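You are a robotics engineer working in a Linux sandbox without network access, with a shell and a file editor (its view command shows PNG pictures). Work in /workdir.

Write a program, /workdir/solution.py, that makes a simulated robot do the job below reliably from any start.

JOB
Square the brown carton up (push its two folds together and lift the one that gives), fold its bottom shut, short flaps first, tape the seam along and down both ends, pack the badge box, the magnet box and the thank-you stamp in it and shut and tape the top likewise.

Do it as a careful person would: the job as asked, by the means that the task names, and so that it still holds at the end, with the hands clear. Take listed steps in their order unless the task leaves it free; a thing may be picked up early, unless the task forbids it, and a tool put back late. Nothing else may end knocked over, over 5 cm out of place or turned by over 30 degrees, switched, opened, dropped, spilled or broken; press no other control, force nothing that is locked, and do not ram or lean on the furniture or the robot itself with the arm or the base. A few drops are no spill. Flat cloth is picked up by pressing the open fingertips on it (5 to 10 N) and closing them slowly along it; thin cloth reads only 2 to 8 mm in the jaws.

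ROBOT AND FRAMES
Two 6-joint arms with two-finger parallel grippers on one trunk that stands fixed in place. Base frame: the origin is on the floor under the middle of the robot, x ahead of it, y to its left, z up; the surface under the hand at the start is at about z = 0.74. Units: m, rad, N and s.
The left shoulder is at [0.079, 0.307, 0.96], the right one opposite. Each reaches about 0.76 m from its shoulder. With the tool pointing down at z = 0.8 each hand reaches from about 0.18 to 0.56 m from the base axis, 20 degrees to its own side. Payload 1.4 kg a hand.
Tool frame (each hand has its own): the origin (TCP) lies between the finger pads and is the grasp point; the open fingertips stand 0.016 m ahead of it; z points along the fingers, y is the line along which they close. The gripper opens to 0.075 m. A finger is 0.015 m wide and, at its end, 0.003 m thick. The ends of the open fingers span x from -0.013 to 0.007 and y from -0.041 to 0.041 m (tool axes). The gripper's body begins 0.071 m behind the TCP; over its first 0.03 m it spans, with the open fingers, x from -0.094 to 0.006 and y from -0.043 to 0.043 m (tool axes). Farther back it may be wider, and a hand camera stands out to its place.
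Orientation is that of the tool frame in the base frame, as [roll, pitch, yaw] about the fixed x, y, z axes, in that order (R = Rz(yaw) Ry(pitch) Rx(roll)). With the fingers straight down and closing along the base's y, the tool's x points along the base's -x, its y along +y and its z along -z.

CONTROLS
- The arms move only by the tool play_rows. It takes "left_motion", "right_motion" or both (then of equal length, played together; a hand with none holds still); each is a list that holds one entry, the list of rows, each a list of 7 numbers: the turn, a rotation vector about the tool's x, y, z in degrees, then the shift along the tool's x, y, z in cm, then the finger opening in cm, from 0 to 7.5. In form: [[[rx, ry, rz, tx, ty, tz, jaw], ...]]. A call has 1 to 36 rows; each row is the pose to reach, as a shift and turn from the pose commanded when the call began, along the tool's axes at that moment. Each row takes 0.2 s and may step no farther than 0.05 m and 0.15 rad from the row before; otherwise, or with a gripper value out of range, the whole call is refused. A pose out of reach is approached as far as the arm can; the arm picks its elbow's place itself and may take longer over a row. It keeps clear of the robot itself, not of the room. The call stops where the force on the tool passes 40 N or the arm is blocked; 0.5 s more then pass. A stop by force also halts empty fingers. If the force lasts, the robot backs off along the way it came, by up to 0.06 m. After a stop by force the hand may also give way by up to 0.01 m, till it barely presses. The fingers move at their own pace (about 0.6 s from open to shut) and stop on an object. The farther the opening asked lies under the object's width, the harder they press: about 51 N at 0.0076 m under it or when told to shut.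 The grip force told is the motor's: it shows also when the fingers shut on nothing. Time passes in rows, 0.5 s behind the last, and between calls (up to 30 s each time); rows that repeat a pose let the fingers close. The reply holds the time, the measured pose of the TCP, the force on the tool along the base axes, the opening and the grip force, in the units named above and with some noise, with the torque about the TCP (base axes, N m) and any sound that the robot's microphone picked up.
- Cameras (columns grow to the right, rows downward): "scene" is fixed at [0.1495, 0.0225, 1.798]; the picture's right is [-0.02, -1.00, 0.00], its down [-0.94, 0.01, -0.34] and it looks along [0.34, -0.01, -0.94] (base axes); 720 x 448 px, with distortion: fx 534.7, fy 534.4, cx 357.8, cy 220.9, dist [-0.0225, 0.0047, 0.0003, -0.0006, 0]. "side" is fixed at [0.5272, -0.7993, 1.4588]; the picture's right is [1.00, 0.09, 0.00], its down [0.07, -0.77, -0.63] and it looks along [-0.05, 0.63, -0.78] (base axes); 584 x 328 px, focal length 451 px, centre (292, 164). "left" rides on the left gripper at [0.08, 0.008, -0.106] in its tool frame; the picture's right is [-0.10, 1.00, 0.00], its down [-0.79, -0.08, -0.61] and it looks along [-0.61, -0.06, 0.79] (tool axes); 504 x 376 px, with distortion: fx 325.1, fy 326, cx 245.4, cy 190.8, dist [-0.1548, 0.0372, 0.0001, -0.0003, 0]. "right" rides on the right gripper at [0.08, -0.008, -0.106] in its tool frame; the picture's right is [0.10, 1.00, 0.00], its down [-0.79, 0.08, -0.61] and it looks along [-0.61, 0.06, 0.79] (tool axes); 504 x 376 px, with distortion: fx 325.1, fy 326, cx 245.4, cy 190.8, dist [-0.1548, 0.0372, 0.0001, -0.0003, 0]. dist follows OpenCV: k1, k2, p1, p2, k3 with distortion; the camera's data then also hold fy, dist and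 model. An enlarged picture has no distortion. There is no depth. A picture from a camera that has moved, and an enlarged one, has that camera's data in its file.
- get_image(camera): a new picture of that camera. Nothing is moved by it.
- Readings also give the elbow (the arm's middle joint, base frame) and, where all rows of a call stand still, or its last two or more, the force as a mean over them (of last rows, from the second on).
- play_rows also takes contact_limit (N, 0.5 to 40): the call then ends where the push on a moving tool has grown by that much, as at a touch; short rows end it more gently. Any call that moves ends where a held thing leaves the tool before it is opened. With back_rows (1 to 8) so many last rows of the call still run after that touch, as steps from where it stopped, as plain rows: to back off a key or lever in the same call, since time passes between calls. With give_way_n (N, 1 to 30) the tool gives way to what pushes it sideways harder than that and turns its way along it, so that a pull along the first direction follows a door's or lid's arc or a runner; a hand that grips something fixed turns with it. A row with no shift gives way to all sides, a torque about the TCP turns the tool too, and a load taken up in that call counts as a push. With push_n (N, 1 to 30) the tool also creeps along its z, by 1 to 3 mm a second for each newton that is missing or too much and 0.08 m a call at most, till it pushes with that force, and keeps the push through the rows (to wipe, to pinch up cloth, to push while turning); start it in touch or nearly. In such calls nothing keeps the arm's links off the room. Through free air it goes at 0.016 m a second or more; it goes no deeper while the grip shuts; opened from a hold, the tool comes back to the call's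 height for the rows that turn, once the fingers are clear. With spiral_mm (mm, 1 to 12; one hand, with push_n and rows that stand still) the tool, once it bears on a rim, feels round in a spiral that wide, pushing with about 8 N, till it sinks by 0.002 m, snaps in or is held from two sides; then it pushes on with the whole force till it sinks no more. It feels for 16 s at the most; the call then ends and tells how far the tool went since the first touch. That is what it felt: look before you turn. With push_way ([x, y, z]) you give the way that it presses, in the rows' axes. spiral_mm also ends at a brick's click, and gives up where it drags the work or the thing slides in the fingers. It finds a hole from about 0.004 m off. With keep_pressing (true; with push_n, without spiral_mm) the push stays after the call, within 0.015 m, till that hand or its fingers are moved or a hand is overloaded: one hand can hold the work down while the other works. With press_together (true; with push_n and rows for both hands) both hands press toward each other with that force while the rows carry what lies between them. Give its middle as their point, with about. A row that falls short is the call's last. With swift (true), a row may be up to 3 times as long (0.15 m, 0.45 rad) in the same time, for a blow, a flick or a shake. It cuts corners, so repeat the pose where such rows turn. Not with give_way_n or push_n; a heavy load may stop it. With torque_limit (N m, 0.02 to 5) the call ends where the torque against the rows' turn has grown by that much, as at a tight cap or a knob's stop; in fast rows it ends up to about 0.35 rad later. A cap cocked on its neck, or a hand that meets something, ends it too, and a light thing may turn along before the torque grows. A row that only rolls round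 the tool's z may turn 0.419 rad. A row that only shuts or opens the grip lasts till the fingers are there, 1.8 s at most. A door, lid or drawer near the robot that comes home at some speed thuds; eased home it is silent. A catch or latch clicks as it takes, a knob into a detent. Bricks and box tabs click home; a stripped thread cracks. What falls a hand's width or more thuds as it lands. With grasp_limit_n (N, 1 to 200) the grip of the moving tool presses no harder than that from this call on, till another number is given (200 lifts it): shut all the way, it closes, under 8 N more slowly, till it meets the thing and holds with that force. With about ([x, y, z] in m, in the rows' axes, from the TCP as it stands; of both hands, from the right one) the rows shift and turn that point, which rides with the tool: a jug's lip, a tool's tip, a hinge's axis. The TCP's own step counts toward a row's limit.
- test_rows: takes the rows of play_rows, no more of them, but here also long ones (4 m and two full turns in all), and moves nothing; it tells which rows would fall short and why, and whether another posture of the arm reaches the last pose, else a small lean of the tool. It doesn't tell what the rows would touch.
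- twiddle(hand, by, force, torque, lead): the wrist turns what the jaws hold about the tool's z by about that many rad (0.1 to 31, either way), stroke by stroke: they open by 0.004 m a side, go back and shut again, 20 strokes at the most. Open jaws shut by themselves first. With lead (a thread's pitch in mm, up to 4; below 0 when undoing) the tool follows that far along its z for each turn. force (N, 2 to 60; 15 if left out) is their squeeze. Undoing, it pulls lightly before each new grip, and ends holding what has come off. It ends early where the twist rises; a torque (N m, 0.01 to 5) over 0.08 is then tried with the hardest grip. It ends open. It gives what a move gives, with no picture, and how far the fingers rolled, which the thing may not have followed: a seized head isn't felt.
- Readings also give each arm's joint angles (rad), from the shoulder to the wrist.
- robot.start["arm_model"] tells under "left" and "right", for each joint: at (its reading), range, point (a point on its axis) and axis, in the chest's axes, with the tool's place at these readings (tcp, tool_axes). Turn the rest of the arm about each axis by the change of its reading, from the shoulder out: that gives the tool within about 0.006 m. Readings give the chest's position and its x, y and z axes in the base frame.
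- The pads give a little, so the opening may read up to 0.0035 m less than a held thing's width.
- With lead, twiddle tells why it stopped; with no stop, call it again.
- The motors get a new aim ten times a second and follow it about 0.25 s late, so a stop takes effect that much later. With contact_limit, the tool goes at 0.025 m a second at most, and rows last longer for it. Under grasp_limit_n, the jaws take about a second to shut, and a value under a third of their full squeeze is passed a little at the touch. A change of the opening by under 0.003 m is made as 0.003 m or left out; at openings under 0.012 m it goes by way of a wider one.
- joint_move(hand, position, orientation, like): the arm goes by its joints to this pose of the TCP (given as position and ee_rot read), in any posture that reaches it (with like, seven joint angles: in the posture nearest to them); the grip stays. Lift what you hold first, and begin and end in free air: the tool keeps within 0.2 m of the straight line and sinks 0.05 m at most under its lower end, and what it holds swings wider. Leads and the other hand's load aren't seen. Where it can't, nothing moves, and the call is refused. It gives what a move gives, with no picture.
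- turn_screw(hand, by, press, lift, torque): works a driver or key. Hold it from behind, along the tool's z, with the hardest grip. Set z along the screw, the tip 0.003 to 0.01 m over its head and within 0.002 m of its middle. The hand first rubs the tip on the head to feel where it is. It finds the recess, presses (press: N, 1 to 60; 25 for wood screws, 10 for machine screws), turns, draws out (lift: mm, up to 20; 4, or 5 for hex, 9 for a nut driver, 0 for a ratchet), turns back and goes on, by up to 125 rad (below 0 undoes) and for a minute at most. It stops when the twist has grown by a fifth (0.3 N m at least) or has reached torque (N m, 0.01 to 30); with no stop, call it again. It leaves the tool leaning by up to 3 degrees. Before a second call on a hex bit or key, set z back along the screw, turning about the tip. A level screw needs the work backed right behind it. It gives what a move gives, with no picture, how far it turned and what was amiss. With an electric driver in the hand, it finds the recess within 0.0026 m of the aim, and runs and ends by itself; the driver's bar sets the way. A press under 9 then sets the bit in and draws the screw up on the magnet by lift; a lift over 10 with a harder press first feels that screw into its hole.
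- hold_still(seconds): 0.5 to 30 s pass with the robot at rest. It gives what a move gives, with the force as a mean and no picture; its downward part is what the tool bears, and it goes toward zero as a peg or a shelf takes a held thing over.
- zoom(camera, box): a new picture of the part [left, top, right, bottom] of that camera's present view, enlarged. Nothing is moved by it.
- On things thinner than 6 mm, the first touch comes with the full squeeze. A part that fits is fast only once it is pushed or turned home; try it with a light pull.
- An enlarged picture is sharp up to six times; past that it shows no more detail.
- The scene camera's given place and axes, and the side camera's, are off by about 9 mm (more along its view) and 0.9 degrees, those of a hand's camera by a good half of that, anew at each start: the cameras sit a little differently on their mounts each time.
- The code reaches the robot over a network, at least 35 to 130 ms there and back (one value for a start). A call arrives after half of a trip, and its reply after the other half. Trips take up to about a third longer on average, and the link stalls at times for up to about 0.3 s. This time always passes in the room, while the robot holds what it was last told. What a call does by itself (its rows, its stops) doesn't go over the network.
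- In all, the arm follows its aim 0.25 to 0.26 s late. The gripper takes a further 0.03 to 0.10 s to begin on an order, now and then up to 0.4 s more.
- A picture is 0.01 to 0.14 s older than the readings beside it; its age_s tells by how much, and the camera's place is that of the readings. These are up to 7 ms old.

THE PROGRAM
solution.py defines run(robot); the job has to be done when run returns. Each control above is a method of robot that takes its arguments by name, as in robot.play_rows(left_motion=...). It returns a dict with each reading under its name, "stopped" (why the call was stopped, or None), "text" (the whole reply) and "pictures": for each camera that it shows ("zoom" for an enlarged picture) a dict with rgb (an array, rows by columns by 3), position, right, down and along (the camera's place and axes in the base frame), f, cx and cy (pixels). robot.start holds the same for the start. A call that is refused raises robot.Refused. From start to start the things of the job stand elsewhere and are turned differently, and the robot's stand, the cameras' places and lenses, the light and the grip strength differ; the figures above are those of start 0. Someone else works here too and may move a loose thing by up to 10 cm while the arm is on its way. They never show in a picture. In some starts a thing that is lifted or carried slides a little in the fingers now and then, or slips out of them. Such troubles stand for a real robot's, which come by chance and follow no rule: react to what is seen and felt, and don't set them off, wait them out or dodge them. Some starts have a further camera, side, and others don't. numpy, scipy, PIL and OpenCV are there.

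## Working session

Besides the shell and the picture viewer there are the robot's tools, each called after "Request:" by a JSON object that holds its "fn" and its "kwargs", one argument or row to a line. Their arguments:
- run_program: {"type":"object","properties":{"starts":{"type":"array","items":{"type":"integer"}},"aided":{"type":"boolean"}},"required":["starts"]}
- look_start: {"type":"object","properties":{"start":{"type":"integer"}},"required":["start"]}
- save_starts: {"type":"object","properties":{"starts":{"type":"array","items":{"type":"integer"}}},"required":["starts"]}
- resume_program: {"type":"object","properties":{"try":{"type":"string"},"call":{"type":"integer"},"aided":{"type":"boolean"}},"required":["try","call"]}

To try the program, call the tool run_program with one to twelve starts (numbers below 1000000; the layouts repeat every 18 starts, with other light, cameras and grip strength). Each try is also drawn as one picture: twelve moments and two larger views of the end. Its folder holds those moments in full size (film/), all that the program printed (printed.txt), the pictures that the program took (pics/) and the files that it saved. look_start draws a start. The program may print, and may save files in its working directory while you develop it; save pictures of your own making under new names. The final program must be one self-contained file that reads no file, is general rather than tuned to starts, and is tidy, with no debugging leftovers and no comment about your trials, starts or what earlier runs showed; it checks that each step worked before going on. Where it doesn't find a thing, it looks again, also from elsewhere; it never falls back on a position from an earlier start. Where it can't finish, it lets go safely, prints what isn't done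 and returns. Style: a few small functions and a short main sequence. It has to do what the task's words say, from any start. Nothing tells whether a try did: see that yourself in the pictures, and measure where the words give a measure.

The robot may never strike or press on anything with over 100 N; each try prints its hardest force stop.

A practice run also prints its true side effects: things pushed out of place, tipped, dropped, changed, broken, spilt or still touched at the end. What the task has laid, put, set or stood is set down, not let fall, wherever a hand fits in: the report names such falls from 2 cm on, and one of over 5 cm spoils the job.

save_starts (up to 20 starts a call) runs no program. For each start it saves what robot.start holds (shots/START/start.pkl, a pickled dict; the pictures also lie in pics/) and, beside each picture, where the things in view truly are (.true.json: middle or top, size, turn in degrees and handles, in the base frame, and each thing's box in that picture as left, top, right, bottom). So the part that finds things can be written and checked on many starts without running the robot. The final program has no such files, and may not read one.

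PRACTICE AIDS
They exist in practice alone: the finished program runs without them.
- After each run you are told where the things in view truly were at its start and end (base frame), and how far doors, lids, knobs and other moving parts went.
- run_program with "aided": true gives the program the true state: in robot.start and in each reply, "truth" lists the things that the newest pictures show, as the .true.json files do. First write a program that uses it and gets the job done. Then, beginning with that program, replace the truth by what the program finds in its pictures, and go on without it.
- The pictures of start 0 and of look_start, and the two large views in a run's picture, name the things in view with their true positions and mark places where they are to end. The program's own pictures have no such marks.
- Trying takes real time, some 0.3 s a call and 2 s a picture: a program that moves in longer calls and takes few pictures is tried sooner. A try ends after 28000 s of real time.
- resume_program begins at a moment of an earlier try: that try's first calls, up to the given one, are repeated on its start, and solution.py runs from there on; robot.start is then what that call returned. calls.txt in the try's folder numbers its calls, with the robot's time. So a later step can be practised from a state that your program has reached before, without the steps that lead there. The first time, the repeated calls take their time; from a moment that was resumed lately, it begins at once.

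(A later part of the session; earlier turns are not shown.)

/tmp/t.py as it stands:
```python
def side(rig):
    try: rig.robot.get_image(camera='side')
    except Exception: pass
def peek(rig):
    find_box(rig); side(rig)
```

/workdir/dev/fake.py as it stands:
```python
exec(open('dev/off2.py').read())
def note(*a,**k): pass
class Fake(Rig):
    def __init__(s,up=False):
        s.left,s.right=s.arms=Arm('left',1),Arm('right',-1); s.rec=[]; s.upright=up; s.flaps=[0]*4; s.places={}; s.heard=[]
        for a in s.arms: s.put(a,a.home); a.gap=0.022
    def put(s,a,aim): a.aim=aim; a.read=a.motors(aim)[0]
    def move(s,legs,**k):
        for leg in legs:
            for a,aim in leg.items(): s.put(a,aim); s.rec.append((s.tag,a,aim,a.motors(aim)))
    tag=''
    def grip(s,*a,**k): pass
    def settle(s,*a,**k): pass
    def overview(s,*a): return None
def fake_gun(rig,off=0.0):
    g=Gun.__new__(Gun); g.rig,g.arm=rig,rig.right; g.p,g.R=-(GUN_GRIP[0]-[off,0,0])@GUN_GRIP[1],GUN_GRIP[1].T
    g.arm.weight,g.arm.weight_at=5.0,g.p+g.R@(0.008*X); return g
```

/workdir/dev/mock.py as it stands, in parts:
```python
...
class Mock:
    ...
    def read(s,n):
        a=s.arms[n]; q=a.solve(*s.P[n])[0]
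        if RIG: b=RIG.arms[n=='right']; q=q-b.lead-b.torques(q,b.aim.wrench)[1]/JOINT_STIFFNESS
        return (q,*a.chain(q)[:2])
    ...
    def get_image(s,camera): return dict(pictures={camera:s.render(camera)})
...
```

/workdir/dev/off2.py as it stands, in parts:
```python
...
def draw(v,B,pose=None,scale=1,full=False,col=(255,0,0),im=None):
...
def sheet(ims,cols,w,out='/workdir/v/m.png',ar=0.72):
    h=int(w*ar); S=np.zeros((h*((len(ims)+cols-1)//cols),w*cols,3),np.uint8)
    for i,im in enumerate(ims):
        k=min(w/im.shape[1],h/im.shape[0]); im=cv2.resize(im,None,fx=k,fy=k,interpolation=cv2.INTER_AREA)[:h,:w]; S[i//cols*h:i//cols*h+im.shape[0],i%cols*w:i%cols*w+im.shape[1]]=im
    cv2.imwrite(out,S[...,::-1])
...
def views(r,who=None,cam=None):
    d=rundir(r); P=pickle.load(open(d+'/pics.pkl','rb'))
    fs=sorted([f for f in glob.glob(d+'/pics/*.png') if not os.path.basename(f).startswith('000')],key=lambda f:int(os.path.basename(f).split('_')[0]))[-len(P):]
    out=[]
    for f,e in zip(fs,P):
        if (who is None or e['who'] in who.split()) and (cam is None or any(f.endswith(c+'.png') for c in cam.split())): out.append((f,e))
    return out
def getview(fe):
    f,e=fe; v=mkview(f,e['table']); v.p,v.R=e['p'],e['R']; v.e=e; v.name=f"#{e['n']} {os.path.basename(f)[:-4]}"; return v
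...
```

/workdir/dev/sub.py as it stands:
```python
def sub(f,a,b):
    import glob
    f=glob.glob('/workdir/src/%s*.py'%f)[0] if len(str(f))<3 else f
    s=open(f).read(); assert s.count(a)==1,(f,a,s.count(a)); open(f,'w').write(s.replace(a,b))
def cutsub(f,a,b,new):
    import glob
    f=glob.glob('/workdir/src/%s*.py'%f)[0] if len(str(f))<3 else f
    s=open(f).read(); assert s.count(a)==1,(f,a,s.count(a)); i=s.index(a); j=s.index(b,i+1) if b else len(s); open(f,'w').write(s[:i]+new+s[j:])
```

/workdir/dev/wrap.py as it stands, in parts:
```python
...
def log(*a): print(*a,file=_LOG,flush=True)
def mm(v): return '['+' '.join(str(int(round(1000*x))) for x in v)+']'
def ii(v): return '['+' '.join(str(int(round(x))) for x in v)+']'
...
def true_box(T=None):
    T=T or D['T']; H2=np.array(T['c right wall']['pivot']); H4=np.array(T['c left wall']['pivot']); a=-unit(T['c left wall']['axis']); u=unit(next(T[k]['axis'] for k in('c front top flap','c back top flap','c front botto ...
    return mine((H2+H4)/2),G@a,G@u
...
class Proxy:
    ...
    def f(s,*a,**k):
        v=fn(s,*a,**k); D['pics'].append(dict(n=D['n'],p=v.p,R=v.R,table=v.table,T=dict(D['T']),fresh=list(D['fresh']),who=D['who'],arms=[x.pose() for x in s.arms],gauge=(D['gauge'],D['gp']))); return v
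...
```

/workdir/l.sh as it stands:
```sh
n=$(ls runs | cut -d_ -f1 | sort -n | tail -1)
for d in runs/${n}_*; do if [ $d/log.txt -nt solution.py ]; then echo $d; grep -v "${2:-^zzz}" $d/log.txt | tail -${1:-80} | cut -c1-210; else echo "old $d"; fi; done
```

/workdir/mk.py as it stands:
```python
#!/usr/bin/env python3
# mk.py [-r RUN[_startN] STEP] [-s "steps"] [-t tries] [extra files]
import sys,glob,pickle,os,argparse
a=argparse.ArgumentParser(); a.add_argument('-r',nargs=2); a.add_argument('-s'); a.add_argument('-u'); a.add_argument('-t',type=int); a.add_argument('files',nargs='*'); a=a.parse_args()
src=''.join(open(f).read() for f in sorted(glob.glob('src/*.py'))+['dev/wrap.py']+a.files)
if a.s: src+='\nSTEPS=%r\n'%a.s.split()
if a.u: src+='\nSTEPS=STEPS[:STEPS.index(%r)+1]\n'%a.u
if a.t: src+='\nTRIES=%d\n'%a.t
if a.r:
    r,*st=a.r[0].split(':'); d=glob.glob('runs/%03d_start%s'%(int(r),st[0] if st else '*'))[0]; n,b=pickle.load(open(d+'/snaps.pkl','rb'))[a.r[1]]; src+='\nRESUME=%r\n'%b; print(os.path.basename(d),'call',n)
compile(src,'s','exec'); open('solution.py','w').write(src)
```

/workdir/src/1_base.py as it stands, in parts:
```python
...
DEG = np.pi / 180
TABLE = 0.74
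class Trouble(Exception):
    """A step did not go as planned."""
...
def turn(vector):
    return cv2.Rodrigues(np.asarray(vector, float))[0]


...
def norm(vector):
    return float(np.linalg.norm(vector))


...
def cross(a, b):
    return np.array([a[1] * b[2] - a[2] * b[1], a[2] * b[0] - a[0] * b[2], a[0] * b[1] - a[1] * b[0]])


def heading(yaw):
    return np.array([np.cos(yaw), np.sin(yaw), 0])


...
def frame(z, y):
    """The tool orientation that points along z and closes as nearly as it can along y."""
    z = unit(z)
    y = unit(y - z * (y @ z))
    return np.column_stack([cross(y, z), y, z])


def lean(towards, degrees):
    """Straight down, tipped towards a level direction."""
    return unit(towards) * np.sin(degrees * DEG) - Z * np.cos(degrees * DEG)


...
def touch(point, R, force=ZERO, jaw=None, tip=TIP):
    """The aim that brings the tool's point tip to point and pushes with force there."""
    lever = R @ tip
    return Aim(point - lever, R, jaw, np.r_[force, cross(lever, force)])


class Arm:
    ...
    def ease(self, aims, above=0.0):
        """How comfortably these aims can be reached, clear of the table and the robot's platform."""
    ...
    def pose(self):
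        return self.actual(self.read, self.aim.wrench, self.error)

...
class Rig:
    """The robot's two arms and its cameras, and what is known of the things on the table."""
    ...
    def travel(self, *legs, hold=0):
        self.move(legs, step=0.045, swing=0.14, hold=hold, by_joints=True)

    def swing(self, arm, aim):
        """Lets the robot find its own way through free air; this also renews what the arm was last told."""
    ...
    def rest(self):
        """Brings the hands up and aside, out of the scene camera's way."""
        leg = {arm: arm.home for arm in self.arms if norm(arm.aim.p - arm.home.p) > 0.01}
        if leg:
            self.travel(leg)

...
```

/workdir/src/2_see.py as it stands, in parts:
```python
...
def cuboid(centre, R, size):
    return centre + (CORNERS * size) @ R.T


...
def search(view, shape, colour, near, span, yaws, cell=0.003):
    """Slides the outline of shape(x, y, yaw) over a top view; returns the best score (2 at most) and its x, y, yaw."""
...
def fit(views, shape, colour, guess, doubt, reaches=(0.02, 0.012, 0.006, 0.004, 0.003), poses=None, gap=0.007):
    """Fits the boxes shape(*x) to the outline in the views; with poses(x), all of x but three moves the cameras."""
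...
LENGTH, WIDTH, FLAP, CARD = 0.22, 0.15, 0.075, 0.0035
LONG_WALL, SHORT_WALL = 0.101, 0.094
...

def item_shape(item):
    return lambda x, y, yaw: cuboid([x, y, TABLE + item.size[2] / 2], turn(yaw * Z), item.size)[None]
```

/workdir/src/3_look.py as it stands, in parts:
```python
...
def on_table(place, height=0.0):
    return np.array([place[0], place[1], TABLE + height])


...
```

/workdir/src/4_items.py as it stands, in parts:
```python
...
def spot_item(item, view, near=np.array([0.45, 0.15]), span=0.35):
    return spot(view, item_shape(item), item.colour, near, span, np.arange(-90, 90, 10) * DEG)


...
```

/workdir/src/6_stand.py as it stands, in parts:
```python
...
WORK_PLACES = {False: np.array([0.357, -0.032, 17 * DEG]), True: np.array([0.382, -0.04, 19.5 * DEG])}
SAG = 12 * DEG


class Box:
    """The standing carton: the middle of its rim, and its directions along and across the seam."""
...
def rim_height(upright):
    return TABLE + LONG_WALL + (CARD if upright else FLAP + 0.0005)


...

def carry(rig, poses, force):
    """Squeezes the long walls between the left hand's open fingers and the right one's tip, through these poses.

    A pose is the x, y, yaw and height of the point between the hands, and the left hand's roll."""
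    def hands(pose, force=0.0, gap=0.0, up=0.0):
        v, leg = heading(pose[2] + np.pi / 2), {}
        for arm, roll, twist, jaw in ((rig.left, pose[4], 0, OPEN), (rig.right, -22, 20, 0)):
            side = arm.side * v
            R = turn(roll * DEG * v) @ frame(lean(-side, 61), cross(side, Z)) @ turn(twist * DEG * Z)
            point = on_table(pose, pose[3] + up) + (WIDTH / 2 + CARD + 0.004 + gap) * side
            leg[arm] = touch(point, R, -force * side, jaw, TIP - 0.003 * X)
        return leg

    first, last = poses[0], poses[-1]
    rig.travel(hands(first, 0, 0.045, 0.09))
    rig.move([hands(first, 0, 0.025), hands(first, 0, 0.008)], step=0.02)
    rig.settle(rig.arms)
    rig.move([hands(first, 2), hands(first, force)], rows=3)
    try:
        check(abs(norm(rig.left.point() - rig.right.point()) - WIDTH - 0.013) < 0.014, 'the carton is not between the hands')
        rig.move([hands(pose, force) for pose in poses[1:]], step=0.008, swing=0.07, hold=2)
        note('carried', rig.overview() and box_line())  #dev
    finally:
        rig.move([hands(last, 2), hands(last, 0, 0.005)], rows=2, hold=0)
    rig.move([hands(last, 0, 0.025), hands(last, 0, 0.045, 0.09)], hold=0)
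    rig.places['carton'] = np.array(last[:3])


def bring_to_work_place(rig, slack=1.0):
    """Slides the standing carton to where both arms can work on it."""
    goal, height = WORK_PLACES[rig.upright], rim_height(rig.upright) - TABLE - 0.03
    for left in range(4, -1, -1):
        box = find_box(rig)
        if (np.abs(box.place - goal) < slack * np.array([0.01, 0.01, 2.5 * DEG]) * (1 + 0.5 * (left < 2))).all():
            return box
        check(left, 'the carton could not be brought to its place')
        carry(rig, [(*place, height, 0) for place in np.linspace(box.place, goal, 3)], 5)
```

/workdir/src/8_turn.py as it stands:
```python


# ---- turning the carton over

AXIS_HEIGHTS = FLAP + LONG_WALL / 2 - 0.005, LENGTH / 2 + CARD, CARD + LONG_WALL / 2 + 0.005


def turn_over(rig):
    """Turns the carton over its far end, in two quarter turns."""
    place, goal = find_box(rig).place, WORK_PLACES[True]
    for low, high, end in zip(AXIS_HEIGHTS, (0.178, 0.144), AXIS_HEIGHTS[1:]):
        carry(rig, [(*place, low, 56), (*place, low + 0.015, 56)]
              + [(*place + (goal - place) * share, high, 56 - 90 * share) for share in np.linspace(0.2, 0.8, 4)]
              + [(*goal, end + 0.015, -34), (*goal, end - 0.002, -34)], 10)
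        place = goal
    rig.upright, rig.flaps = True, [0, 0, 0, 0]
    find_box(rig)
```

```bash
cd /workdir && python3 - <<'E'
exec(open('dev/sub.py').read())
cutsub(6,"def carry(","def bring_to",'''def carry(rig, poses):
    """Squeezes the long walls between both hands' shut fingertips, and takes the carton through these poses.

    A pose is the x, y, yaw and height of the point between the hands, and the hands' roll about the line through them."""
    def hands(pose, force=0.0, gap=0.0, up=0.0):
        v, leg = heading(pose[2] + np.pi / 2), {}
        for arm in rig.arms:
            side = arm.side * v
            point = on_table(pose, pose[3] + up) + (WIDTH / 2 + CARD + 0.002 + gap) * side
            leg[arm] = touch(point, turn(pose[4] * DEG * v) @ frame(lean(-side, 48), v), -force * side, 0)
        return leg

    first, last = poses[0], poses[-1]
    rig.travel(hands(first, 0, 0.045, 0.1))
    rig.move([hands(first, 0, 0.03), hands(first, 0, 0.008)], step=0.02)
    rig.settle(rig.arms)
    rig.move([hands(first, 2), hands(first, SQUEEZE)], rows=3)
    try:
        check(abs(norm(rig.left.point() - rig.right.point()) - WIDTH - 0.01) < 0.014, 'the carton is not between the hands')
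        rig.move([hands(pose, SQUEEZE) for pose in poses[1:]], step=0.008, swing=0.07, hold=2)
    finally:
        rig.move([hands(last, 2), hands(last, 0, 0.005)], rows=2, hold=0)
    rig.move([hands(last, 0, 0.03), hands(last, 0, 0.045, 0.1)], hold=0)
    rig.places['carton'] = np.array(last[:3])


''')
sub(6,"SAG = 12 * DEG\n","SAG = 12 * DEG\nSQUEEZE = 6\n")
sub(6,"carry(rig, [(*place, height, 0) for place in np.linspace(box.place, goal, 3)], 5)","carry(rig, [(*place, height, -25) for place in np.linspace(box.place, goal, 3)])")
open('src/8_turn.py','w').write('''

# ---- turning the carton over

HALF_SIZE = np.array([LENGTH / 2 + CARD, (FLAP + LONG_WALL + CARD) / 2])


def quarter_turn(rig, place, half, pivot, goal, roll):
    """Rolls the carton a quarter turn towards the robot, held at a pivot that gravity would turn it about that way too.

    Its half size, and the pivot's place from its middle, are given forwards and upwards."""
    start, end = place + np.r_[pivot[0] * heading(place[2])[:2], 0], goal - np.r_[pivot[1] * heading(goal[2])[:2], 0]
    poses = []
    for share in np.linspace(0, 1, 10):
        angle = share * 90 * DEG
        height = (half + pivot) @ [np.sin(angle), np.cos(angle)] + 0.012 * np.sin(2 * angle) - 0.001 * share
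        poses.append((*start + (end - start) * share, height, roll - 90 * share))
    carry(rig, poses)
    rig.places['carton'] = goal


def turn_over(rig):
    """Turns the carton over its near end, in two quarter turns."""
    middle = np.array([0.4, -0.02, 0])
    quarter_turn(rig, find_box(rig).place, HALF_SIZE, np.array([0.08, 0.03]), middle, 2)
    quarter_turn(rig, middle, HALF_SIZE[::-1], np.array([0.003, 0]), WORK_PLACES[True], 25)
    rig.upright, rig.flaps = True, [0, 0, 0, 0]
    find_box(rig)
''')
E
cat > /tmp/a.py <<'E'
exec(open('dev/fake.py').read())
rig=Fake(); box=Box(WORK_PLACES[False],rim_height(False))
find_box=lambda rig:box
check=lambda *a:None
box_line=lambda:''
turn_over(rig)
print(' '.join(f'{a.ease([aim]):.2f}' for t,a,aim,_ in rig.rec if a is rig.left))
print(' '.join(f'{a.ease([aim]):.2f}' for t,a,aim,_ in rig.rec if a is rig.right))
for up in (0,1):
  for d in ([0,0,0],[0.05,0,0],[-0.05,0,0],[0,0.06,0],[0,-0.06,0],[0,0,0.25],[0,0,-0.3]):
    rig.rec=[]; carry(rig,[(*WORK_PLACES[up]+d,rim_height(up)-TABLE-0.03,-25)]*2); print(up,d,*[round(min(a.ease([aim]) for t,a,aim,_ in rig.rec if a is b),2) for b in rig.arms])
E
python3 /tmp/a.py
```

```text
0.78 0.79 0.82 0.82 0.82 0.85 0.91 0.87 0.80 0.70 0.57 0.43 0.28 0.07 0.07 0.07 0.06 0.32 0.03 0.38 0.44 0.46 0.46 0.66 0.72 0.81 0.73 0.55 0.47 0.42 0.30 0.10 0.11 0.09 0.00 0.20
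-0.40 0.07 0.16 0.19 0.19 0.47 0.67 0.68 0.70 0.74 0.69 0.47 0.27 0.06 0.06 0.06 0.06 0.30 -0.08 0.27 0.33 0.35 0.35 0.46 0.59 0.69 0.69 0.67 0.64 0.59 0.53 0.28 0.28 0.28 0.28 0.37
0 [0, 0, 0] 0.41 0.44
0 [0.05, 0, 0] 0.45 0.34
0 [-0.05, 0, 0] 0.28 0.46
0 [0, 0.06, 0] 0.4 0.66
0 [0, -0.06, 0] 0.41 0.19
0 [0, 0, 0.25] 0.31 0.0
0 [0, 0, -0.3] 0.48 0.46
1 [0, 0, 0] 0.2 0.56
1 [0.05, 0, 0] 0.59 0.43
1 [-0.05, 0, 0] -0.18 0.61
1 [0, 0.06, 0] 0.2 0.64
1 [0, -0.06, 0] 0.2 0.32
1 [0, 0, 0.25] -0.05 0.07
1 [0, 0, -0.3] 0.62 0.68
```

```bash
cd /workdir && python3 - <<'E'
exec(open('dev/sub.py').read())
sub(6,"rig.travel(hands(first, 0, 0.045, 0.1))","rig.travel(hands(first, 0, 0.07, 0.03))")
sub(6,"hands(last, 0, 0.045, 0.1)]","hands(last, 0, 0.07, 0.03)]")
sub('src/8_turn.py',"middle, 2)\n","middle, 2)\n    rig.rest()\n")
E
python3 /tmp/a.py | head -2
cat > /tmp/x.py <<'E'
_move=Rig.move
def move(s,legs,**k):
    if len(legs)>3:
        for i in range(0,len(legs),3): _move(s,legs[i:i+3],**{**k,'hold':0}); D['T'] and s.robot.get_image(camera='side')
    else: _move(s,legs,**k)
Rig.move=move
E
./mk.py -r 76 end -s "turn_over peek" -t 1 /tmp/t.py /tmp/x.py
```

```text
0.75 0.79 0.82 0.82 0.82 0.85 0.91 0.87 0.80 0.70 0.57 0.43 0.28 0.07 0.07 0.07 0.06 0.11 0.27 0.19 0.38 0.44 0.46 0.46 0.66 0.72 0.81 0.73 0.55 0.47 0.42 0.30 0.10 0.11 0.09 0.00 -0.00
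-0.32 0.07 0.16 0.19 0.19 0.47 0.67 0.68 0.70 0.74 0.69 0.47 0.27 0.06 0.06 0.06 0.06 0.11 0.27 0.08 0.27 0.33 0.35 0.35 0.46 0.59 0.69 0.69 0.67 0.64 0.59 0.53 0.28 0.28 0.28 0.28 0.32
076_start5 call 270
```

Request:
{"fn": "resume_program", "kwargs": {
  "try": "076_start5",
  "call": 270,
  "aided": true
}}

```text
start 5: the program ran to its end; ended at 502 s after 30 calls; force stops 0; side effects: none; picture: runs/081_start5/film.png
truly, at the start (base frame, m): badge box middle [0.568, 0.063, 0.755], turned -179.0 degrees; brown carton inside top [0.39, -0.209, 0.818], turned -117.0 degrees; magnet box middle [0.428, 0.013, 0.757], turned 23.0 degrees; thank-you stamp middle [0.595, -0.097, 0.752], turned -149.0 degrees; brown carton back wall middle [0.362, -0.363, 0.751], turned to 178.0 degrees (shut 90.0, open 0.0); brown carton back bottom flap middle [0.283, -0.323, 0.751], turned to 0.0 degrees (shut 90.0, open 0.0); brown carton right wall middle [0.346, -0.395, 0.744], turned to 2.0 degrees (shut 90.0, open 0.0); brown carton right bottom flap middle [0.27, -0.356, 0.744], turned to -0.0 degrees (shut 90.0, open 0.0); brown carton back top flap middle [0.441, -0.403, 0.751], turned to 0.0 degrees (shut 90.0, open 0.0); brown carton right top flap middle [0.421, -0.433, 0.744], turned to -0.0 degrees (shut 90.0, open 0.0); brown carton front bottom flap middle [0.35, -0.189, 0.742], turned to 0.0 degrees (shut 90.0, open 0.0); brown carton left wall middle [0.446, -0.198, 0.748], turned to 2.0 degrees (shut 90.0, open 0.0); brown carton left bottom flap middle [0.37, -0.16, 0.748], turned to 0.0 degrees (shut 90.0, open 0.0); brown carton front top flap middle [0.509, -0.27, 0.742], turned to 0.0 degrees (shut 90.0, open 0.0); brown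 carton left top flap middle [0.521, -0.237, 0.748], turned to 0.0 degrees (shut 90.0, open 0.0); teal tape gun middle [0.556, -0.662, 0.769], turned 19.0 degrees
truly, at the end (base frame, m): brown carton middle [0.339, 0.027, 0.792], turned 17.0 degrees; badge box middle [0.408, 0.321, 0.755], turned 179.0 degrees; brown carton inside top [0.362, -0.047, 0.748], turned 17.0 degrees; magnet box middle [0.304, 0.322, 0.757], turned 0.0 degrees; thank-you stamp middle [0.507, 0.32, 0.752], turned -180.0 degrees; brown carton back top flap middle [0.391, -0.117, 0.881], turned to 1.1 degrees (shut 90.0, open 0.0); brown carton left top flap middle [0.259, -0.079, 0.877], turned to 0.1 degrees (shut 90.0, open 0.0); brown carton back wall middle [0.391, -0.118, 0.792], turned to 92.5 degrees (shut 90.0, open 0.0); brown carton front top flap middle [0.339, 0.026, 0.881], turned to 0.8 degrees (shut 90.0, open 0.0); brown carton left wall middle [0.258, -0.079, 0.792], turned to 87.5 degrees (shut 90.0, open 0.0); brown carton left bottom flap middle [0.294, -0.066, 0.747], turned to 92.3 degrees (shut 90.0, open 0.0); brown carton back bottom flap middle [0.38, -0.082, 0.742], turned to 90.4 degrees (shut 90.0, open 0.0)
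truly, parts that move: brown carton back wall turns from 90 (shut) to 0 (open) degrees: 178 at the start, 92.5 to 178 on the way, 92.5 at the end; brown carton back bottom flap turns from 90 (shut) to 0 (open) degrees: 0 at the start, 0 to 90.4 on the way, 90.4 at the end; brown carton right wall turns from 90 (shut) to 0 (open) degrees: 2 at the start, 2 to 87.5 on the way, 87.5 at the end; brown carton right bottom flap turns from 90 (shut) to 0 (open) degrees: -0 at the start, -0 to 94.5 on the way, 92.2 at the end; brown carton back top flap turns from 90 (shut) to 0 (open) degrees: 0 at the start, 0 to 1.6 on the way, 1.1 at the end; brown carton right top flap turns from 90 (shut) to 0 (open) degrees: -0 at the start, -0 to 1 on the way, 0.8 at the end; brown carton front bottom flap turns from 90 (shut) to 0 (open) degrees: 0 at the start, 0 to 90.4 on the way, 90.4 at the end; brown carton left wall turns from 90 (shut) to 0 (open) degrees: 2 at the start, 2 to 87.5 on the way, 87.5 at the end
```

```bash
cd /workdir && ./l.sh 60 "pic\|back_off\|withdraw\|F\[-\?[0-2] -\?[0-2] -\?[0-2]\] g[0-9]* |" | sed 's/ B9.*T/ T/'; ./m.py -k side -s 1 -e 9 -c 4 -w 420
```

```text
runs/081_start5
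== turn_over #270 454s C[358 -41 866] el-90 az17 W88 T0/0/1/2
  box [357 -44] [17 88 0 95 95 90 90] 0.92 0.93 true C[358 -41 866] el-90 az17 W88 T0/0/1/2
#276 465s carry |l[410 56 860] e[-1 0 0]0d F[-3 7 0] g0 |r[454 -95 855] e[-2 3 -5]1d F[8 -6 1] g0 C[358 -43 866] el-90 az16 W88 T0/0/1/1
#277 468s carry |l[394 58 948] e[-3 -1 -2]1d F[2 5 1] g0 |r[423 -98 949] e[-5 1 -2]1d F[4 -6 1] g0 C[343 -33 906] el-52 az11 W88 T0/0/1/1
#279 471s carry |l[372 43 988] e[-11 -16 11]5d F[3 0 0] g0 |r[382 -86 981] e[-16 14 4]6d F[2 -1 0] g0 C[407 -27 853] el0 az-76 W88 T0/1/1/1
#281 474s carry |l[363 41 974] e[-6 -19 39]10d F[-2 0 8] g0 |r[368 -84 970] e[-1 16 36]9d F[2 0 8] g0 C[408 -28 854] el0 az-76 W88 T0/1/1/1
#283 475s carry |l[365 47 974] e[-4 -18 40]9d F[0 -7 5] g0 |r[370 -92 970] e[1 13 36]9d F[0 3 6] g0 C[408 -28 853] el0 az-76 W88 T0/1/1/1
#285 480s rest C[411 -36 853] el0 az-76 W88 T0/1/1/1
#286 482s carry |l[401 131 877] e[-2 1 -6]1d F[-4 0 -2] g0 |r[400 -172 877] e[-3 -1 -6]1d F[-4 0 0] g0 C[411 -36 853] el0 az-76 W88 T0/1/1/1
#288 486s carry |l[400 59 855] e[-2 -1 1]0d F[-2 7 0] g0 |r[402 -99 853] e[-1 1 -1]0d F[3 -6 1] g0 C[399 -21 853] el0 az90 W88 T0/1/1/1
#289 489s carry |l[386 52 894] e[-1 -1 0]1d F[2 5 0] g0 |r[404 -106 889] e[-1 1 -6]1d F[4 -6 -1] g0 C[391 -28 890] el2 az14 W88 T0/1/1/1
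#291 492s carry |l[363 45 880] e[-7 0 -6]2d F[3 4 -2] g0 |r[401 -111 879] e[-6 1 -7]2d F[4 -6 0] g0 C[381 -35 876] el29 az9 W88 T0/1/1/1
#293 495s carry |l[346 40 814] e[-8 4 -17]4d F[-1 4 1] g0 |r[400 -113 825] e[-8 3 -6]3d F[2 -5 2] g0 C[355 -44 810] el80 az17 W88 T0/1/1/1
#297 501s rest C[360 -45 792] el90 az17 W88 T0/1/1/1
  box [360 -47] [17 93 0 1 0 1 1] 0.87 1.0 true C[360 -45 792] el90 az17 W88 T0/1/1/1
== peek #298 501s C[360 -45 792] el90 az17 W88 T0/1/1/1
  box [359 -47] [17 93 0 0 1 1 1] 0.85 1.0 true C[360 -45 792] el90 az17 W88 T0/1/1/1
== end #300 501s C[360 -45 792] el90 az17 W88 T0/1/1/1
runs/081_start5 7 (1680, 554)
```

View /workdir/v/m.png

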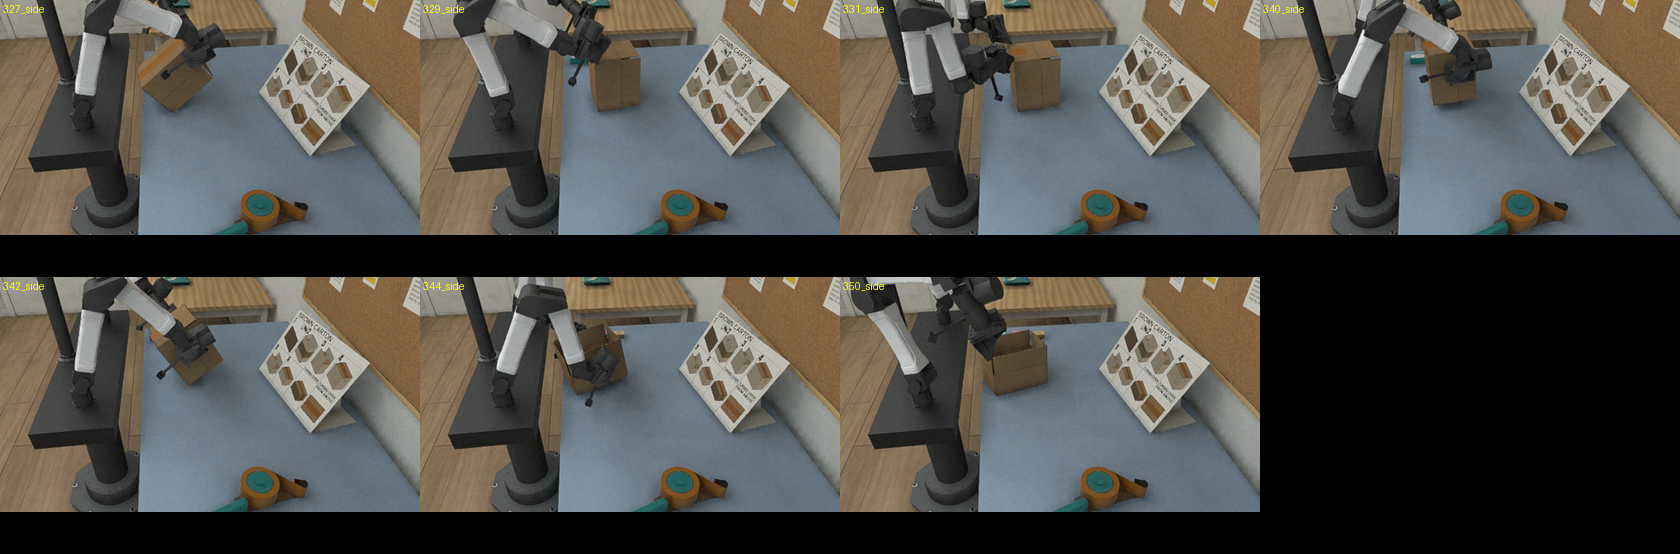

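```bash
cd /workdir && cat > /tmp/x.py <<'E'
def trial(rig,force,ln,tw=0):
    place=find_box(rig).place
    log('--- trial',force,ln,tw)
    def hands(h, roll, force=0.0, gap=0.0, up=0.0):
        v, leg = heading(place[2] + np.pi / 2), {}
        for arm in rig.arms:
            side = arm.side * v
            point = on_table(place, h + up) + (WIDTH / 2 + CARD + 0.002 + gap) * side
            leg[arm] = touch(point, turn(roll * DEG * v) @ frame(lean(-side, ln), v)@turn(tw*DEG*Y), -force * side, 0)
        return leg
    h=0.135
    def rep(t):
        C,a,u=true_box(); u=u*np.sign(u[0]); A=np.array([u,cross(-a,u),-a])
        log('  *',t,*[mm(A@(arm.point()-C))+' n'+ii(np.arcsin(A[1]@arm.pose()[1])/DEG) for arm in rig.arms],'pitch',round(np.arcsin(u[2])/DEG),'z',mm(C[2:]))
    rig.travel(hands(h,0, 0, 0.07, 0.03))
    rig.move([hands(h,0, 0, 0.025), hands(h,0, 0, 0.008)], step=0.02)
    rig.settle(rig.arms)
    rig.move([hands(h,0, 2), hands(h,0, force)], rows=3); rep('grip')
    for z,roll in ((0.03,0),(0.03,-20),(0.03,-40),(0.03,-60),(0.03,-20)):
        rig.move([hands(h+z,roll,force)],step=0.008,swing=0.07,hold=0); rep(roll)
    rig.move([hands(h,0,force),hands(h,0, 2), hands(h,0, 0, 0.005),hands(h,0, 0, 0.025), hands(h,0, 0, 0.07, 0.03)],step=0.01, hold=0)
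def exp(rig):
    trial(rig,6,48); trial(rig,6,60); trial(rig,6,36); trial(rig,9,66)
E
./mk.py -r 76 end -s "exp" -t 1 /tmp/t.py /tmp/x.py
```

```text
076_start5 call 270
```

Request:
{"fn": "resume_program", "kwargs": {
  "try": "076_start5",
  "call": 270,
  "aided": true
}}

```text
start 5: the program ran to its end; ended at 552 s after 50 calls; force stops 0; side effects: none; picture: runs/082_start5/film.png
truly, at the start (base frame, m): badge box middle [0.568, 0.063, 0.755], turned -179.0 degrees; brown carton inside top [0.39, -0.209, 0.818], turned -117.0 degrees; magnet box middle [0.428, 0.013, 0.757], turned 23.0 degrees; thank-you stamp middle [0.595, -0.097, 0.752], turned -149.0 degrees; brown carton back wall middle [0.362, -0.363, 0.751], turned to 178.0 degrees (shut 90.0, open 0.0); brown carton back bottom flap middle [0.283, -0.323, 0.751], turned to 0.0 degrees (shut 90.0, open 0.0); brown carton right wall middle [0.346, -0.395, 0.744], turned to 2.0 degrees (shut 90.0, open 0.0); brown carton right bottom flap middle [0.27, -0.356, 0.744], turned to -0.0 degrees (shut 90.0, open 0.0); brown carton back top flap middle [0.441, -0.403, 0.751], turned to 0.0 degrees (shut 90.0, open 0.0); brown carton right top flap middle [0.421, -0.433, 0.744], turned to -0.0 degrees (shut 90.0, open 0.0); brown carton front bottom flap middle [0.35, -0.189, 0.742], turned to 0.0 degrees (shut 90.0, open 0.0); brown carton left wall middle [0.446, -0.198, 0.748], turned to 2.0 degrees (shut 90.0, open 0.0); brown carton left bottom flap middle [0.37, -0.16, 0.748], turned to 0.0 degrees (shut 90.0, open 0.0); brown carton front top flap middle [0.509, -0.27, 0.742], turned to 0.0 degrees (shut 90.0, open 0.0); brown carton left top flap middle [0.521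, -0.237, 0.748], turned to 0.0 degrees (shut 90.0, open 0.0); teal tape gun middle [0.556, -0.662, 0.769], turned 19.0 degrees
truly, at the end (base frame, m): brown carton middle [0.37, 0.022, 0.866], turned -164.0 degrees; badge box middle [0.408, 0.321, 0.755], turned 179.0 degrees; brown carton inside top [0.391, -0.052, 0.911], turned -164.0 degrees; magnet box middle [0.304, 0.322, 0.757], turned 0.0 degrees; thank-you stamp middle [0.507, 0.32, 0.752], turned -180.0 degrees; brown carton back wall middle [0.406, -0.128, 0.866], turned to 92.6 degrees (shut 90.0, open 0.0); brown carton front bottom flap middle [0.38, -0.015, 0.917], turned to 90.3 degrees (shut 90.0, open 0.0); brown carton back top flap middle [0.406, -0.127, 0.778], turned to 0.8 degrees (shut 90.0, open 0.0); brown carton back bottom flap middle [0.395, -0.091, 0.917], turned to 90.3 degrees (shut 90.0, open 0.0); brown carton front top flap middle [0.37, 0.022, 0.778], turned to 0.3 degrees (shut 90.0, open 0.0); brown carton left bottom flap middle [0.458, -0.031, 0.91], turned to 94.3 degrees (shut 90.0, open 0.0); brown carton right bottom flap middle [0.317, -0.075, 0.911], turned to 93.7 degrees (shut 90.0, open 0.0); brown carton left wall middle [0.496, -0.023, 0.866], turned to 87.4 degrees (shut 90.0, open 0.0); brown carton right wall middle [0.28, -0.084, 0.866], turned to 87.4 degrees (shut 90.0, open 0.0); brown carton left top flap middle [0.496, -0.023, 0.782], turned to -0.0 degrees (shut 90.0, open 0.0); brown carton right top flap middle [0.28, -0.083, 0.782], turned to 0.0 degrees (shut 90.0, open 0.0)
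truly, parts that move: brown carton back wall turns from 90 (shut) to 0 (open) degrees: 178 at the start, 92.5 to 178 on the way, 92.6 at the end; brown carton back bottom flap turns from 90 (shut) to 0 (open) degrees: 0 at the start, 0 to 90.4 on the way, 90.3 at the end; brown carton right wall turns from 90 (shut) to 0 (open) degrees: 2 at the start, 2 to 87.5 on the way, 87.4 at the end; brown carton right bottom flap turns from 90 (shut) to 0 (open) degrees: -0 at the start, -0 to 94.5 on the way, 93.7 at the end; brown carton back top flap turns from 90 (shut) to 0 (open) degrees: 0 at the start, 0 to 1.6 on the way, 0.8 at the end; brown carton right top flap turns from 90 (shut) to 0 (open) degrees: -0 at the start, -0 to -0 on the way, 0 at the end; brown carton front bottom flap turns from 90 (shut) to 0 (open) degrees: 0 at the start, 0 to 90.4 on the way, 90.3 at the end; brown carton left wall turns from 90 (shut) to 0 (open) degrees: 2 at the start, 2 to 87.5 on the way, 87.4 at the end
```

```bash
cd /workdir && ./l.sh 60 "^#\|box"
```

```text
runs/082_start5
== exp #270 454s C[358 -41 866] el-90 az17 W88 B95/94/90/90 T0/0/1/2
--- trial 6 48 0
  * grip [0 81 8] n[0 42 -48] [-2 -77 9] n[0 41 49] pitch 0 z [866]
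  * 0 [0 82 9] n[0 42 -48] [-1 -77 10] n[0 41 49] pitch -1 z [896]
  * -20 [0 82 9] n[0 44 -46] [-1 -78 9] n[-1 41 49] pitch 17 z [895]
  * -40 [0 82 11] n[0 45 -45] [0 -79 8] n[-1 40 50] pitch 18 z [894]
  * -60 [2 83 10] n[2 44 -46] [4 -79 20] n[0 41 49] pitch 9 z [883]
  * -20 [2 82 12] n[-1 41 -49] [3 -78 20] n[-1 43 47] pitch -12 z [888]
--- trial 6 60 0
  * grip [-1 81 10] n[0 30 -60] [-3 -77 10] n[0 30 60] pitch 0 z [866]
  * 0 [-1 81 42] n[-1 29 -61] [1 -77 42] n[0 30 60] pitch 0 z [866]
  * -20 [-2 82 40] n[-1 30 -60] [-2 -78 41] n[-1 30 60] pitch 0 z [866]
  * -40 [-5 82 37] n[0 30 -60] [-4 -78 41] n[-1 30 60] pitch 0 z [866]
  * -60 [-8 82 28] n[1 31 -59] [-8 -79 38] n[0 30 60] pitch 0 z [866]
  * -20 [-12 82 39] n[0 30 -60] [-12 -77 39] n[0 30 60] pitch 0 z [866]
--- trial 6 36 0
  * grip [0 81 10] n[0 54 -36] [-3 -78 11] n[0 53 37] pitch 0 z [866]
  * 0 [0 82 11] n[0 55 -35] [-3 -78 11] n[0 52 38] pitch 0 z [893]
  * -20 [1 83 11] n[0 56 -34] [-3 -78 11] n[0 52 38] pitch 18 z [895]
  * -40 [1 82 10] n[1 55 -35] [-3 -79 11] n[0 53 37] pitch 20 z [895]
  * -60 [1 83 9] n[1 56 -34] [-3 -78 12] n[0 53 37] pitch 20 z [895]
  * -20 [1 82 7] n[0 53 -37] [-3 -79 11] n[0 55 35] pitch -19 z [894]
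--- trial 9 66 0
  * grip [-2 81 9] n[-1 24 -66] [-2 -76 9] n[0 24 66] pitch 0 z [866]
  * 0 [-1 80 41] n[-1 24 -66] [1 -77 38] n[0 24 66] pitch 0 z [866]
  * -20 [-3 81 37] n[0 25 -65] [-5 -77 39] n[-1 24 66] pitch 0 z [866]
  * -40 [-5 81 38] n[0 25 -65] [-3 -78 38] n[-1 24 66] pitch 0 z [866]
  * -60 [-5 81 36] n[-1 25 -65] [-2 -77 37] n[-1 22 68] pitch 0 z [866]
  * -20 [-3 81 39] n[0 24 -66] [-2 -77 39] n[1 24 66] pitch 0 z [866]
== end #320 552s C[383 -52 866] el-90 az16 W87 B94/94/90/90 T0/0/0/1
```

```bash
cd /workdir && python3 - <<'E'
exec(open('dev/sub.py').read())
cutsub(6,"def carry(","def bring_to",'''def carry(rig, poses):
    """Squeezes the long walls between the sides of the shut fingertips, about which the carton can swing.

    The poses to go through give the x, y, yaw and height of the point between the hands."""
    def hands(pose, force=0.0, gap=0.0, up=0.0):
        v, leg = heading(pose[2] + np.pi / 2), {}
        for arm in rig.arms:
            side = arm.side * v
            point = on_table(pose, pose[3] + up) + (WIDTH / 2 + CARD + 0.002 + gap) * side
            leg[arm] = touch(point, turn(-32 * DEG * v) @ frame(lean(-side, 36), v), -force * side, 0)
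        return leg

    first, last = poses[0], poses[-1]
    rig.travel(hands(first, 0, 0.07, 0.04))
    rig.move([hands(first, 0, 0.03), hands(first, 0, 0.008)], step=0.02)
    rig.settle(rig.arms)
    rig.move([hands(first, 2), hands(first, SQUEEZE)], rows=3)
    try:
        check(abs(norm(rig.left.point() - rig.right.point()) - WIDTH - 0.01) < 0.014, 'the carton is not between the hands')
        rig.move([hands(pose, SQUEEZE) for pose in poses[1:]], step=0.008, swing=0.07, hold=2)
    finally:
        rig.move([hands(last, 2), hands(last, 0, 0.005)], rows=2, hold=0)
    rig.move([hands(last, 0, 0.03), hands(last, 0, 0.07, 0.04)], hold=0)
    rig.places['carton'] = np.array(last[:3])


''')
sub(6,"(*place, height, -25) for","(*place, height) for")
open('src/8_turn.py','w').write('''

# ---- turning the carton over

OUTER_SIZE = np.array([LENGTH + 2 * CARD, WIDTH + 2 * CARD, FLAP + LONG_WALL + CARD])


def find_stance(rig):
    """Whether the carton stands on end, and its x, y and yaw."""
    rig.rest()
    x, y, yaw = rig.places['carton']
    view, fits = rig.overview(np.array([x, y, TABLE + 0.1]), 0.65), []
    for size in (OUTER_SIZE, OUTER_SIZE[::-1]):
        place = search(view, block(size), 'brown', np.array([x, y]), 0.16, yaw + np.arange(-40, 41, 4) * DEG)[1]
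        fits.append(fit([view], block(size), 'brown', place, [0.02, 0.02, 0.1]))
    on_end = fits[1].seen > fits[0].seen
    note('stance', [(f.x.round(3), round(f.seen, 2), round(f.matched, 2)) for f in fits])  #dev
    check(fits[on_end].seen > 0.3, 'the carton does not stand as it should')
    rig.places['carton'] = fits[on_end].x
    return on_end, fits[on_end].x


def quarter_turn(rig, place, half, pivot, goal):
    """Lifts the carton by a pivot, from which it swings a quarter turn towards the robot, and sets it down at goal.

    Its half size, and the pivot's place from its middle, are given forwards and upwards."""
    start, end = place + np.r_[pivot[0] * heading(place[2])[:2], 0], goal - np.r_[pivot[1] * heading(goal[2])[:2], 0]
    top = norm(half + pivot) + 0.012
    carry(rig, [(*start, half[1] + pivot[1]), (*(start + end) / 2, top), (*end, top), (*end, half[0] + pivot[0] - 0.002)])
    rig.places['carton'] = goal


def turn_over(rig):
    """Turns the carton over its near end, in two quarter turns."""
    half, goal = OUTER_SIZE[::2] / 2, WORK_PLACES[True]
    for _ in range(6):
        on_end, place = find_stance(rig)
        if on_end:
            rig.upright, rig.flaps = True, [0, 0, 0, 0]
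            quarter_turn(rig, place, half[::-1], np.array([0.008, 0]), goal)
        elif rig.upright:
            return
        else:
            quarter_turn(rig, place, half, np.array([0.075, 0.032]), goal - [0, 0, 8 * DEG])
    raise Trouble('the carton could not be turned over')
''')
sub(2,'''def item_shape(item):
    return lambda x, y, yaw: cuboid([x, y, TABLE + item.size[2] / 2], turn(yaw * Z), item.size)[None]
''','''def block(size):
    return lambda x, y, yaw: cuboid([x, y, TABLE + size[2] / 2], turn(yaw * Z), size)[None]
''')
sub(4,"item_shape(item)","block(item.size)")
E
cat > /tmp/a.py <<'E'
exec(open('dev/fake.py').read())
rig=Fake(); 
S=iter([(False,WORK_PLACES[False]),(True,WORK_PLACES[True]-[0,0,0.14]),(False,0)])
find_stance=lambda rig:next(S)
check=lambda *a:None
turn_over(rig)
print(' '.join(f'{a.ease([aim]):.2f}' for t,a,aim,_ in rig.rec if a is rig.left))
print(' '.join(f'{a.ease([aim]):.2f}' for t,a,aim,_ in rig.rec if a is rig.right))
for up in (0,1):
  for d in ([0,0,0],[0.05,0,0],[-0.05,0,0],[0,0.06,0],[0,-0.06,0],[0,0,0.25],[0,0,-0.3]):
    rig.rec=[]; carry(rig,[(*WORK_PLACES[up]+d,rim_height(up)-TABLE-0.03)]*2); print(up,d,*[round(min(a.ease([aim]) for t,a,aim,_ in rig.rec if a is b),2) for b in rig.arms])
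E
python3 /tmp/a.py
cat > /tmp/x.py <<'E'
_move=Rig.move
def move(s,legs,**k):
    if len(legs)==3:
        for leg in legs: _move(s,[leg],**{**k,'hold':0})
    else: _move(s,legs,**k)
Rig.move=move
def bring(rig): bring_to_work_place(rig,0.3)
E
./mk.py -r 76 end -s "turn_over bring peek" -t 1 /tmp/t.py /tmp/x.py
```

```text
0.52 0.59 0.64 0.68 0.72 0.95 0.89 0.74 0.73 0.72 0.66 0.72 0.46 0.38 0.42 0.45 0.49 0.65 0.67 0.33 0.28 0.23 0.16 0.31
0.80 0.84 0.87 0.88 0.87 0.89 0.90 0.76 0.73 0.72 0.72 0.77 0.81 0.86 0.90 0.89 0.86 0.86 0.82 0.82 0.83 0.83 0.80 0.76
0 [0, 0, 0] 0.4 0.72
0 [0.05, 0, 0] 0.41 0.78
0 [-0.05, 0, 0] 0.38 0.4
0 [0, 0.06, 0] 0.4 0.73
0 [0, -0.06, 0] 0.41 0.68
0 [0, 0, 0.25] 0.41 0.56
0 [0, 0, -0.3] 0.4 0.4
1 [0, 0, 0] 0.14 0.76
1 [0.05, 0, 0] 0.46 0.76
1 [-0.05, 0, 0] -0.18 0.57
1 [0, 0.06, 0] 0.14 0.82
1 [0, -0.06, 0] 0.15 0.73
1 [0, 0, 0.25] -0.04 0.66
1 [0, 0, -0.3] 0.52 0.63
076_start5 call 270
```

Request:
{"fn": "resume_program", "kwargs": {
  "try": "076_start5",
  "call": 270,
  "aided": true
}}

```text
start 5: the program ran to its end; ended at 497 s after 25 calls; force stops 0; side effects: order carton back bottom is still touched; picture: runs/083_start5/film.png
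truly, at the start (base frame, m): badge box middle [0.568, 0.063, 0.755], turned -179.0 degrees; brown carton inside top [0.39, -0.209, 0.818], turned -117.0 degrees; magnet box middle [0.428, 0.013, 0.757], turned 23.0 degrees; thank-you stamp middle [0.595, -0.097, 0.752], turned -149.0 degrees; brown carton back wall middle [0.362, -0.363, 0.751], turned to 178.0 degrees (shut 90.0, open 0.0); brown carton back bottom flap middle [0.283, -0.323, 0.751], turned to 0.0 degrees (shut 90.0, open 0.0); brown carton right wall middle [0.346, -0.395, 0.744], turned to 2.0 degrees (shut 90.0, open 0.0); brown carton right bottom flap middle [0.27, -0.356, 0.744], turned to -0.0 degrees (shut 90.0, open 0.0); brown carton back top flap middle [0.441, -0.403, 0.751], turned to 0.0 degrees (shut 90.0, open 0.0); brown carton right top flap middle [0.421, -0.433, 0.744], turned to -0.0 degrees (shut 90.0, open 0.0); brown carton front bottom flap middle [0.35, -0.189, 0.742], turned to 0.0 degrees (shut 90.0, open 0.0); brown carton left wall middle [0.446, -0.198, 0.748], turned to 2.0 degrees (shut 90.0, open 0.0); brown carton left bottom flap middle [0.37, -0.16, 0.748], turned to 0.0 degrees (shut 90.0, open 0.0); brown carton front top flap middle [0.509, -0.27, 0.742], turned to 0.0 degrees (shut 90.0, open 0.0); brown carton left top flap middle [0.521, -0.237, 0.748], turned to 0.0 degrees (shut 90.0, open 0.0); teal tape gun middle [0.556, -0.662, 0.769], turned 19.0 degrees
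truly, at the end (base frame, m): brown carton middle [0.22, -0.003, 0.854], turned -12.0 degrees; badge box middle [0.408, 0.321, 0.755], turned 179.0 degrees; brown carton inside top [0.173, -0.078, 0.847], turned -12.0 degrees; magnet box middle [0.304, 0.322, 0.757], turned 0.0 degrees; thank-you stamp middle [0.507, 0.32, 0.752], turned -180.0 degrees; brown carton back top flap middle [0.301, -0.159, 0.871], turned to 1.4 degrees (shut 90.0, open 0.0); brown carton left top flap middle [0.277, -0.079, 0.98], turned to 0.0 degrees (shut 90.0, open 0.0); brown carton back wall middle [0.214, -0.157, 0.853], turned to 92.5 degrees (shut 90.0, open 0.0); brown carton left wall middle [0.194, -0.075, 0.963], turned to 87.5 degrees (shut 90.0, open 0.0); brown carton left bottom flap middle [0.158, -0.073, 0.916], turned to 92.9 degrees (shut 90.0, open 0.0); brown carton back bottom flap middle [0.167, -0.116, 0.841], turned to 90.4 degrees (shut 90.0, open 0.0); brown carton front top flap middle [0.307, -0.008, 0.872], turned to 1.5 degrees (shut 90.0, open 0.0); brown carton right top flap middle [0.323, -0.088, 0.762], turned to 1.2 degrees (shut 90.0, open 0.0); brown carton front bottom flap middle [0.169, -0.039, 0.845], turned to 90.4 degrees (shut 90.0, open 0.0); brown carton right wall middle [0.24, -0.085, 0.744], turned to 87.5 degrees (shut 90.0, open 0.0)
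truly, parts that move: brown carton back wall turns from 90 (shut) to 0 (open) degrees: 178 at the start, 92.5 to 178 on the way, 92.5 at the end; brown carton back bottom flap turns from 90 (shut) to 0 (open) degrees: 0 at the start, 0 to 90.4 on the way, 90.4 at the end; brown carton right wall turns from 90 (shut) to 0 (open) degrees: 2 at the start, 2 to 87.5 on the way, 87.5 at the end; brown carton right bottom flap turns from 90 (shut) to 0 (open) degrees: -0 at the start, -0 to 94.5 on the way, 92.7 at the end; brown carton back top flap turns from 90 (shut) to 0 (open) degrees: 0 at the start, 0 to 2 on the way, 1.4 at the end; brown carton right top flap turns from 90 (shut) to 0 (open) degrees: -0 at the start, -0 to 1.3 on the way, 1.2 at the end; brown carton front bottom flap turns from 90 (shut) to 0 (open) degrees: 0 at the start, 0 to 90.4 on the way, 90.4 at the end; brown carton left wall turns from 90 (shut) to 0 (open) degrees: 2 at the start, 2 to 87.5 on the way, 87.5 at the end
turn_over: the carton is not between the hands
```

```bash
cd /workdir && ./l.sh 70 "pic\|back_off\|withdraw\|F\[-\?[0-3] -\?[0-2] -\?[0-3]\] g[0-9]* |" | sed 's/ B9.*T/ T/'
```

```text
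runs/083_start5
== turn_over #270 454s C[358 -41 866] el-90 az17 W88 T0/0/1/2
  stance [(array([ 0.356, -0.044,  0.279]), 0.81, 0.83), (array([ 0.364, -0.033,  0.222]), 0.3, 0.63)]
#276 464s carry |l[406 55 862] e[0 0 0]0d F[-5 7 0] g0 |r[449 -99 861] e[-1 2 -1]0d F[3 -6 0] g0 C[359 -44 866] el-90 az16 W88 T0/0/1/2
#277 468s carry |l[371 44 974] e[1 0 -3]0d F[0 5 -2] g0 |r[407 -112 970] e[-2 1 -6]1d F[2 -5 -2] g0 C[369 -40 903] el-13 az13 W88 T0/0/1/1
#278 470s carry |l[335 33 977] e[0 1 1]0d F[2 5 0] g0 |r[365 -124 973] e[-1 1 -3]1d F[3 -5 1] g0 C[331 -50 907] el-12 az8 W88 T0/0/1/1
#279 472s carry |l[332 34 923] e[-2 1 -3]1d F[-1 6 2] g0 |r[363 -124 924] e[-3 1 -2]1d F[1 -6 3] g0 C[345 -51 854] el0 az-76 W88 T0/1/1/1
#282 477s rest C[345 -50 853] el0 az-76 W88 T0/1/1/1
  stance [(array([ 0.408, -0.046,  0.208]), 0.58, 0.89), (array([ 0.384, -0.049,  0.203]), 0.55, 0.78)]
  TROUBLE turn_over the carton is not between the hands
== FAILED turn_over
```

```bash
cd /workdir && cat > /tmp/b.py <<'E'
exec(open('dev/off2.py').read())
ims=[]
for fe in views(83,'find_stance'):
    v=getview(fe); 
    for size in (OUTER_SIZE, OUTER_SIZE[::-1]):
        s,place=search(v,block(size),'brown',np.array([0.38,-0.04]),0.16,0.25+np.arange(-40,41,4)*DEG)
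        f=fit([v],block(size),'brown',place,[0.02,0.02,0.1]); print(round(s,2),place,f.x,f.seen,f.matched)
        ims.append(draw(v,block(size)(*f.x),full=True))
sheet(ims,4,400,ar=0.9)
E
python3 /tmp/b.py
```

```text
1.77 [ 0.359 -0.043  0.25 ] [ 0.356 -0.044  0.279] 0.80625 0.8269230769230769
1.34 [ 0.365 -0.034  0.25 ] [ 0.364 -0.033  0.222] 0.30625 0.6447368421052632
1.6 [ 0.395 -0.049  0.18 ] [ 0.408 -0.046  0.208] 0.5875 0.9038461538461539
1.79 [ 0.38  -0.043  0.18 ] [ 0.384 -0.049  0.203] 0.55 0.7787610619469026
```

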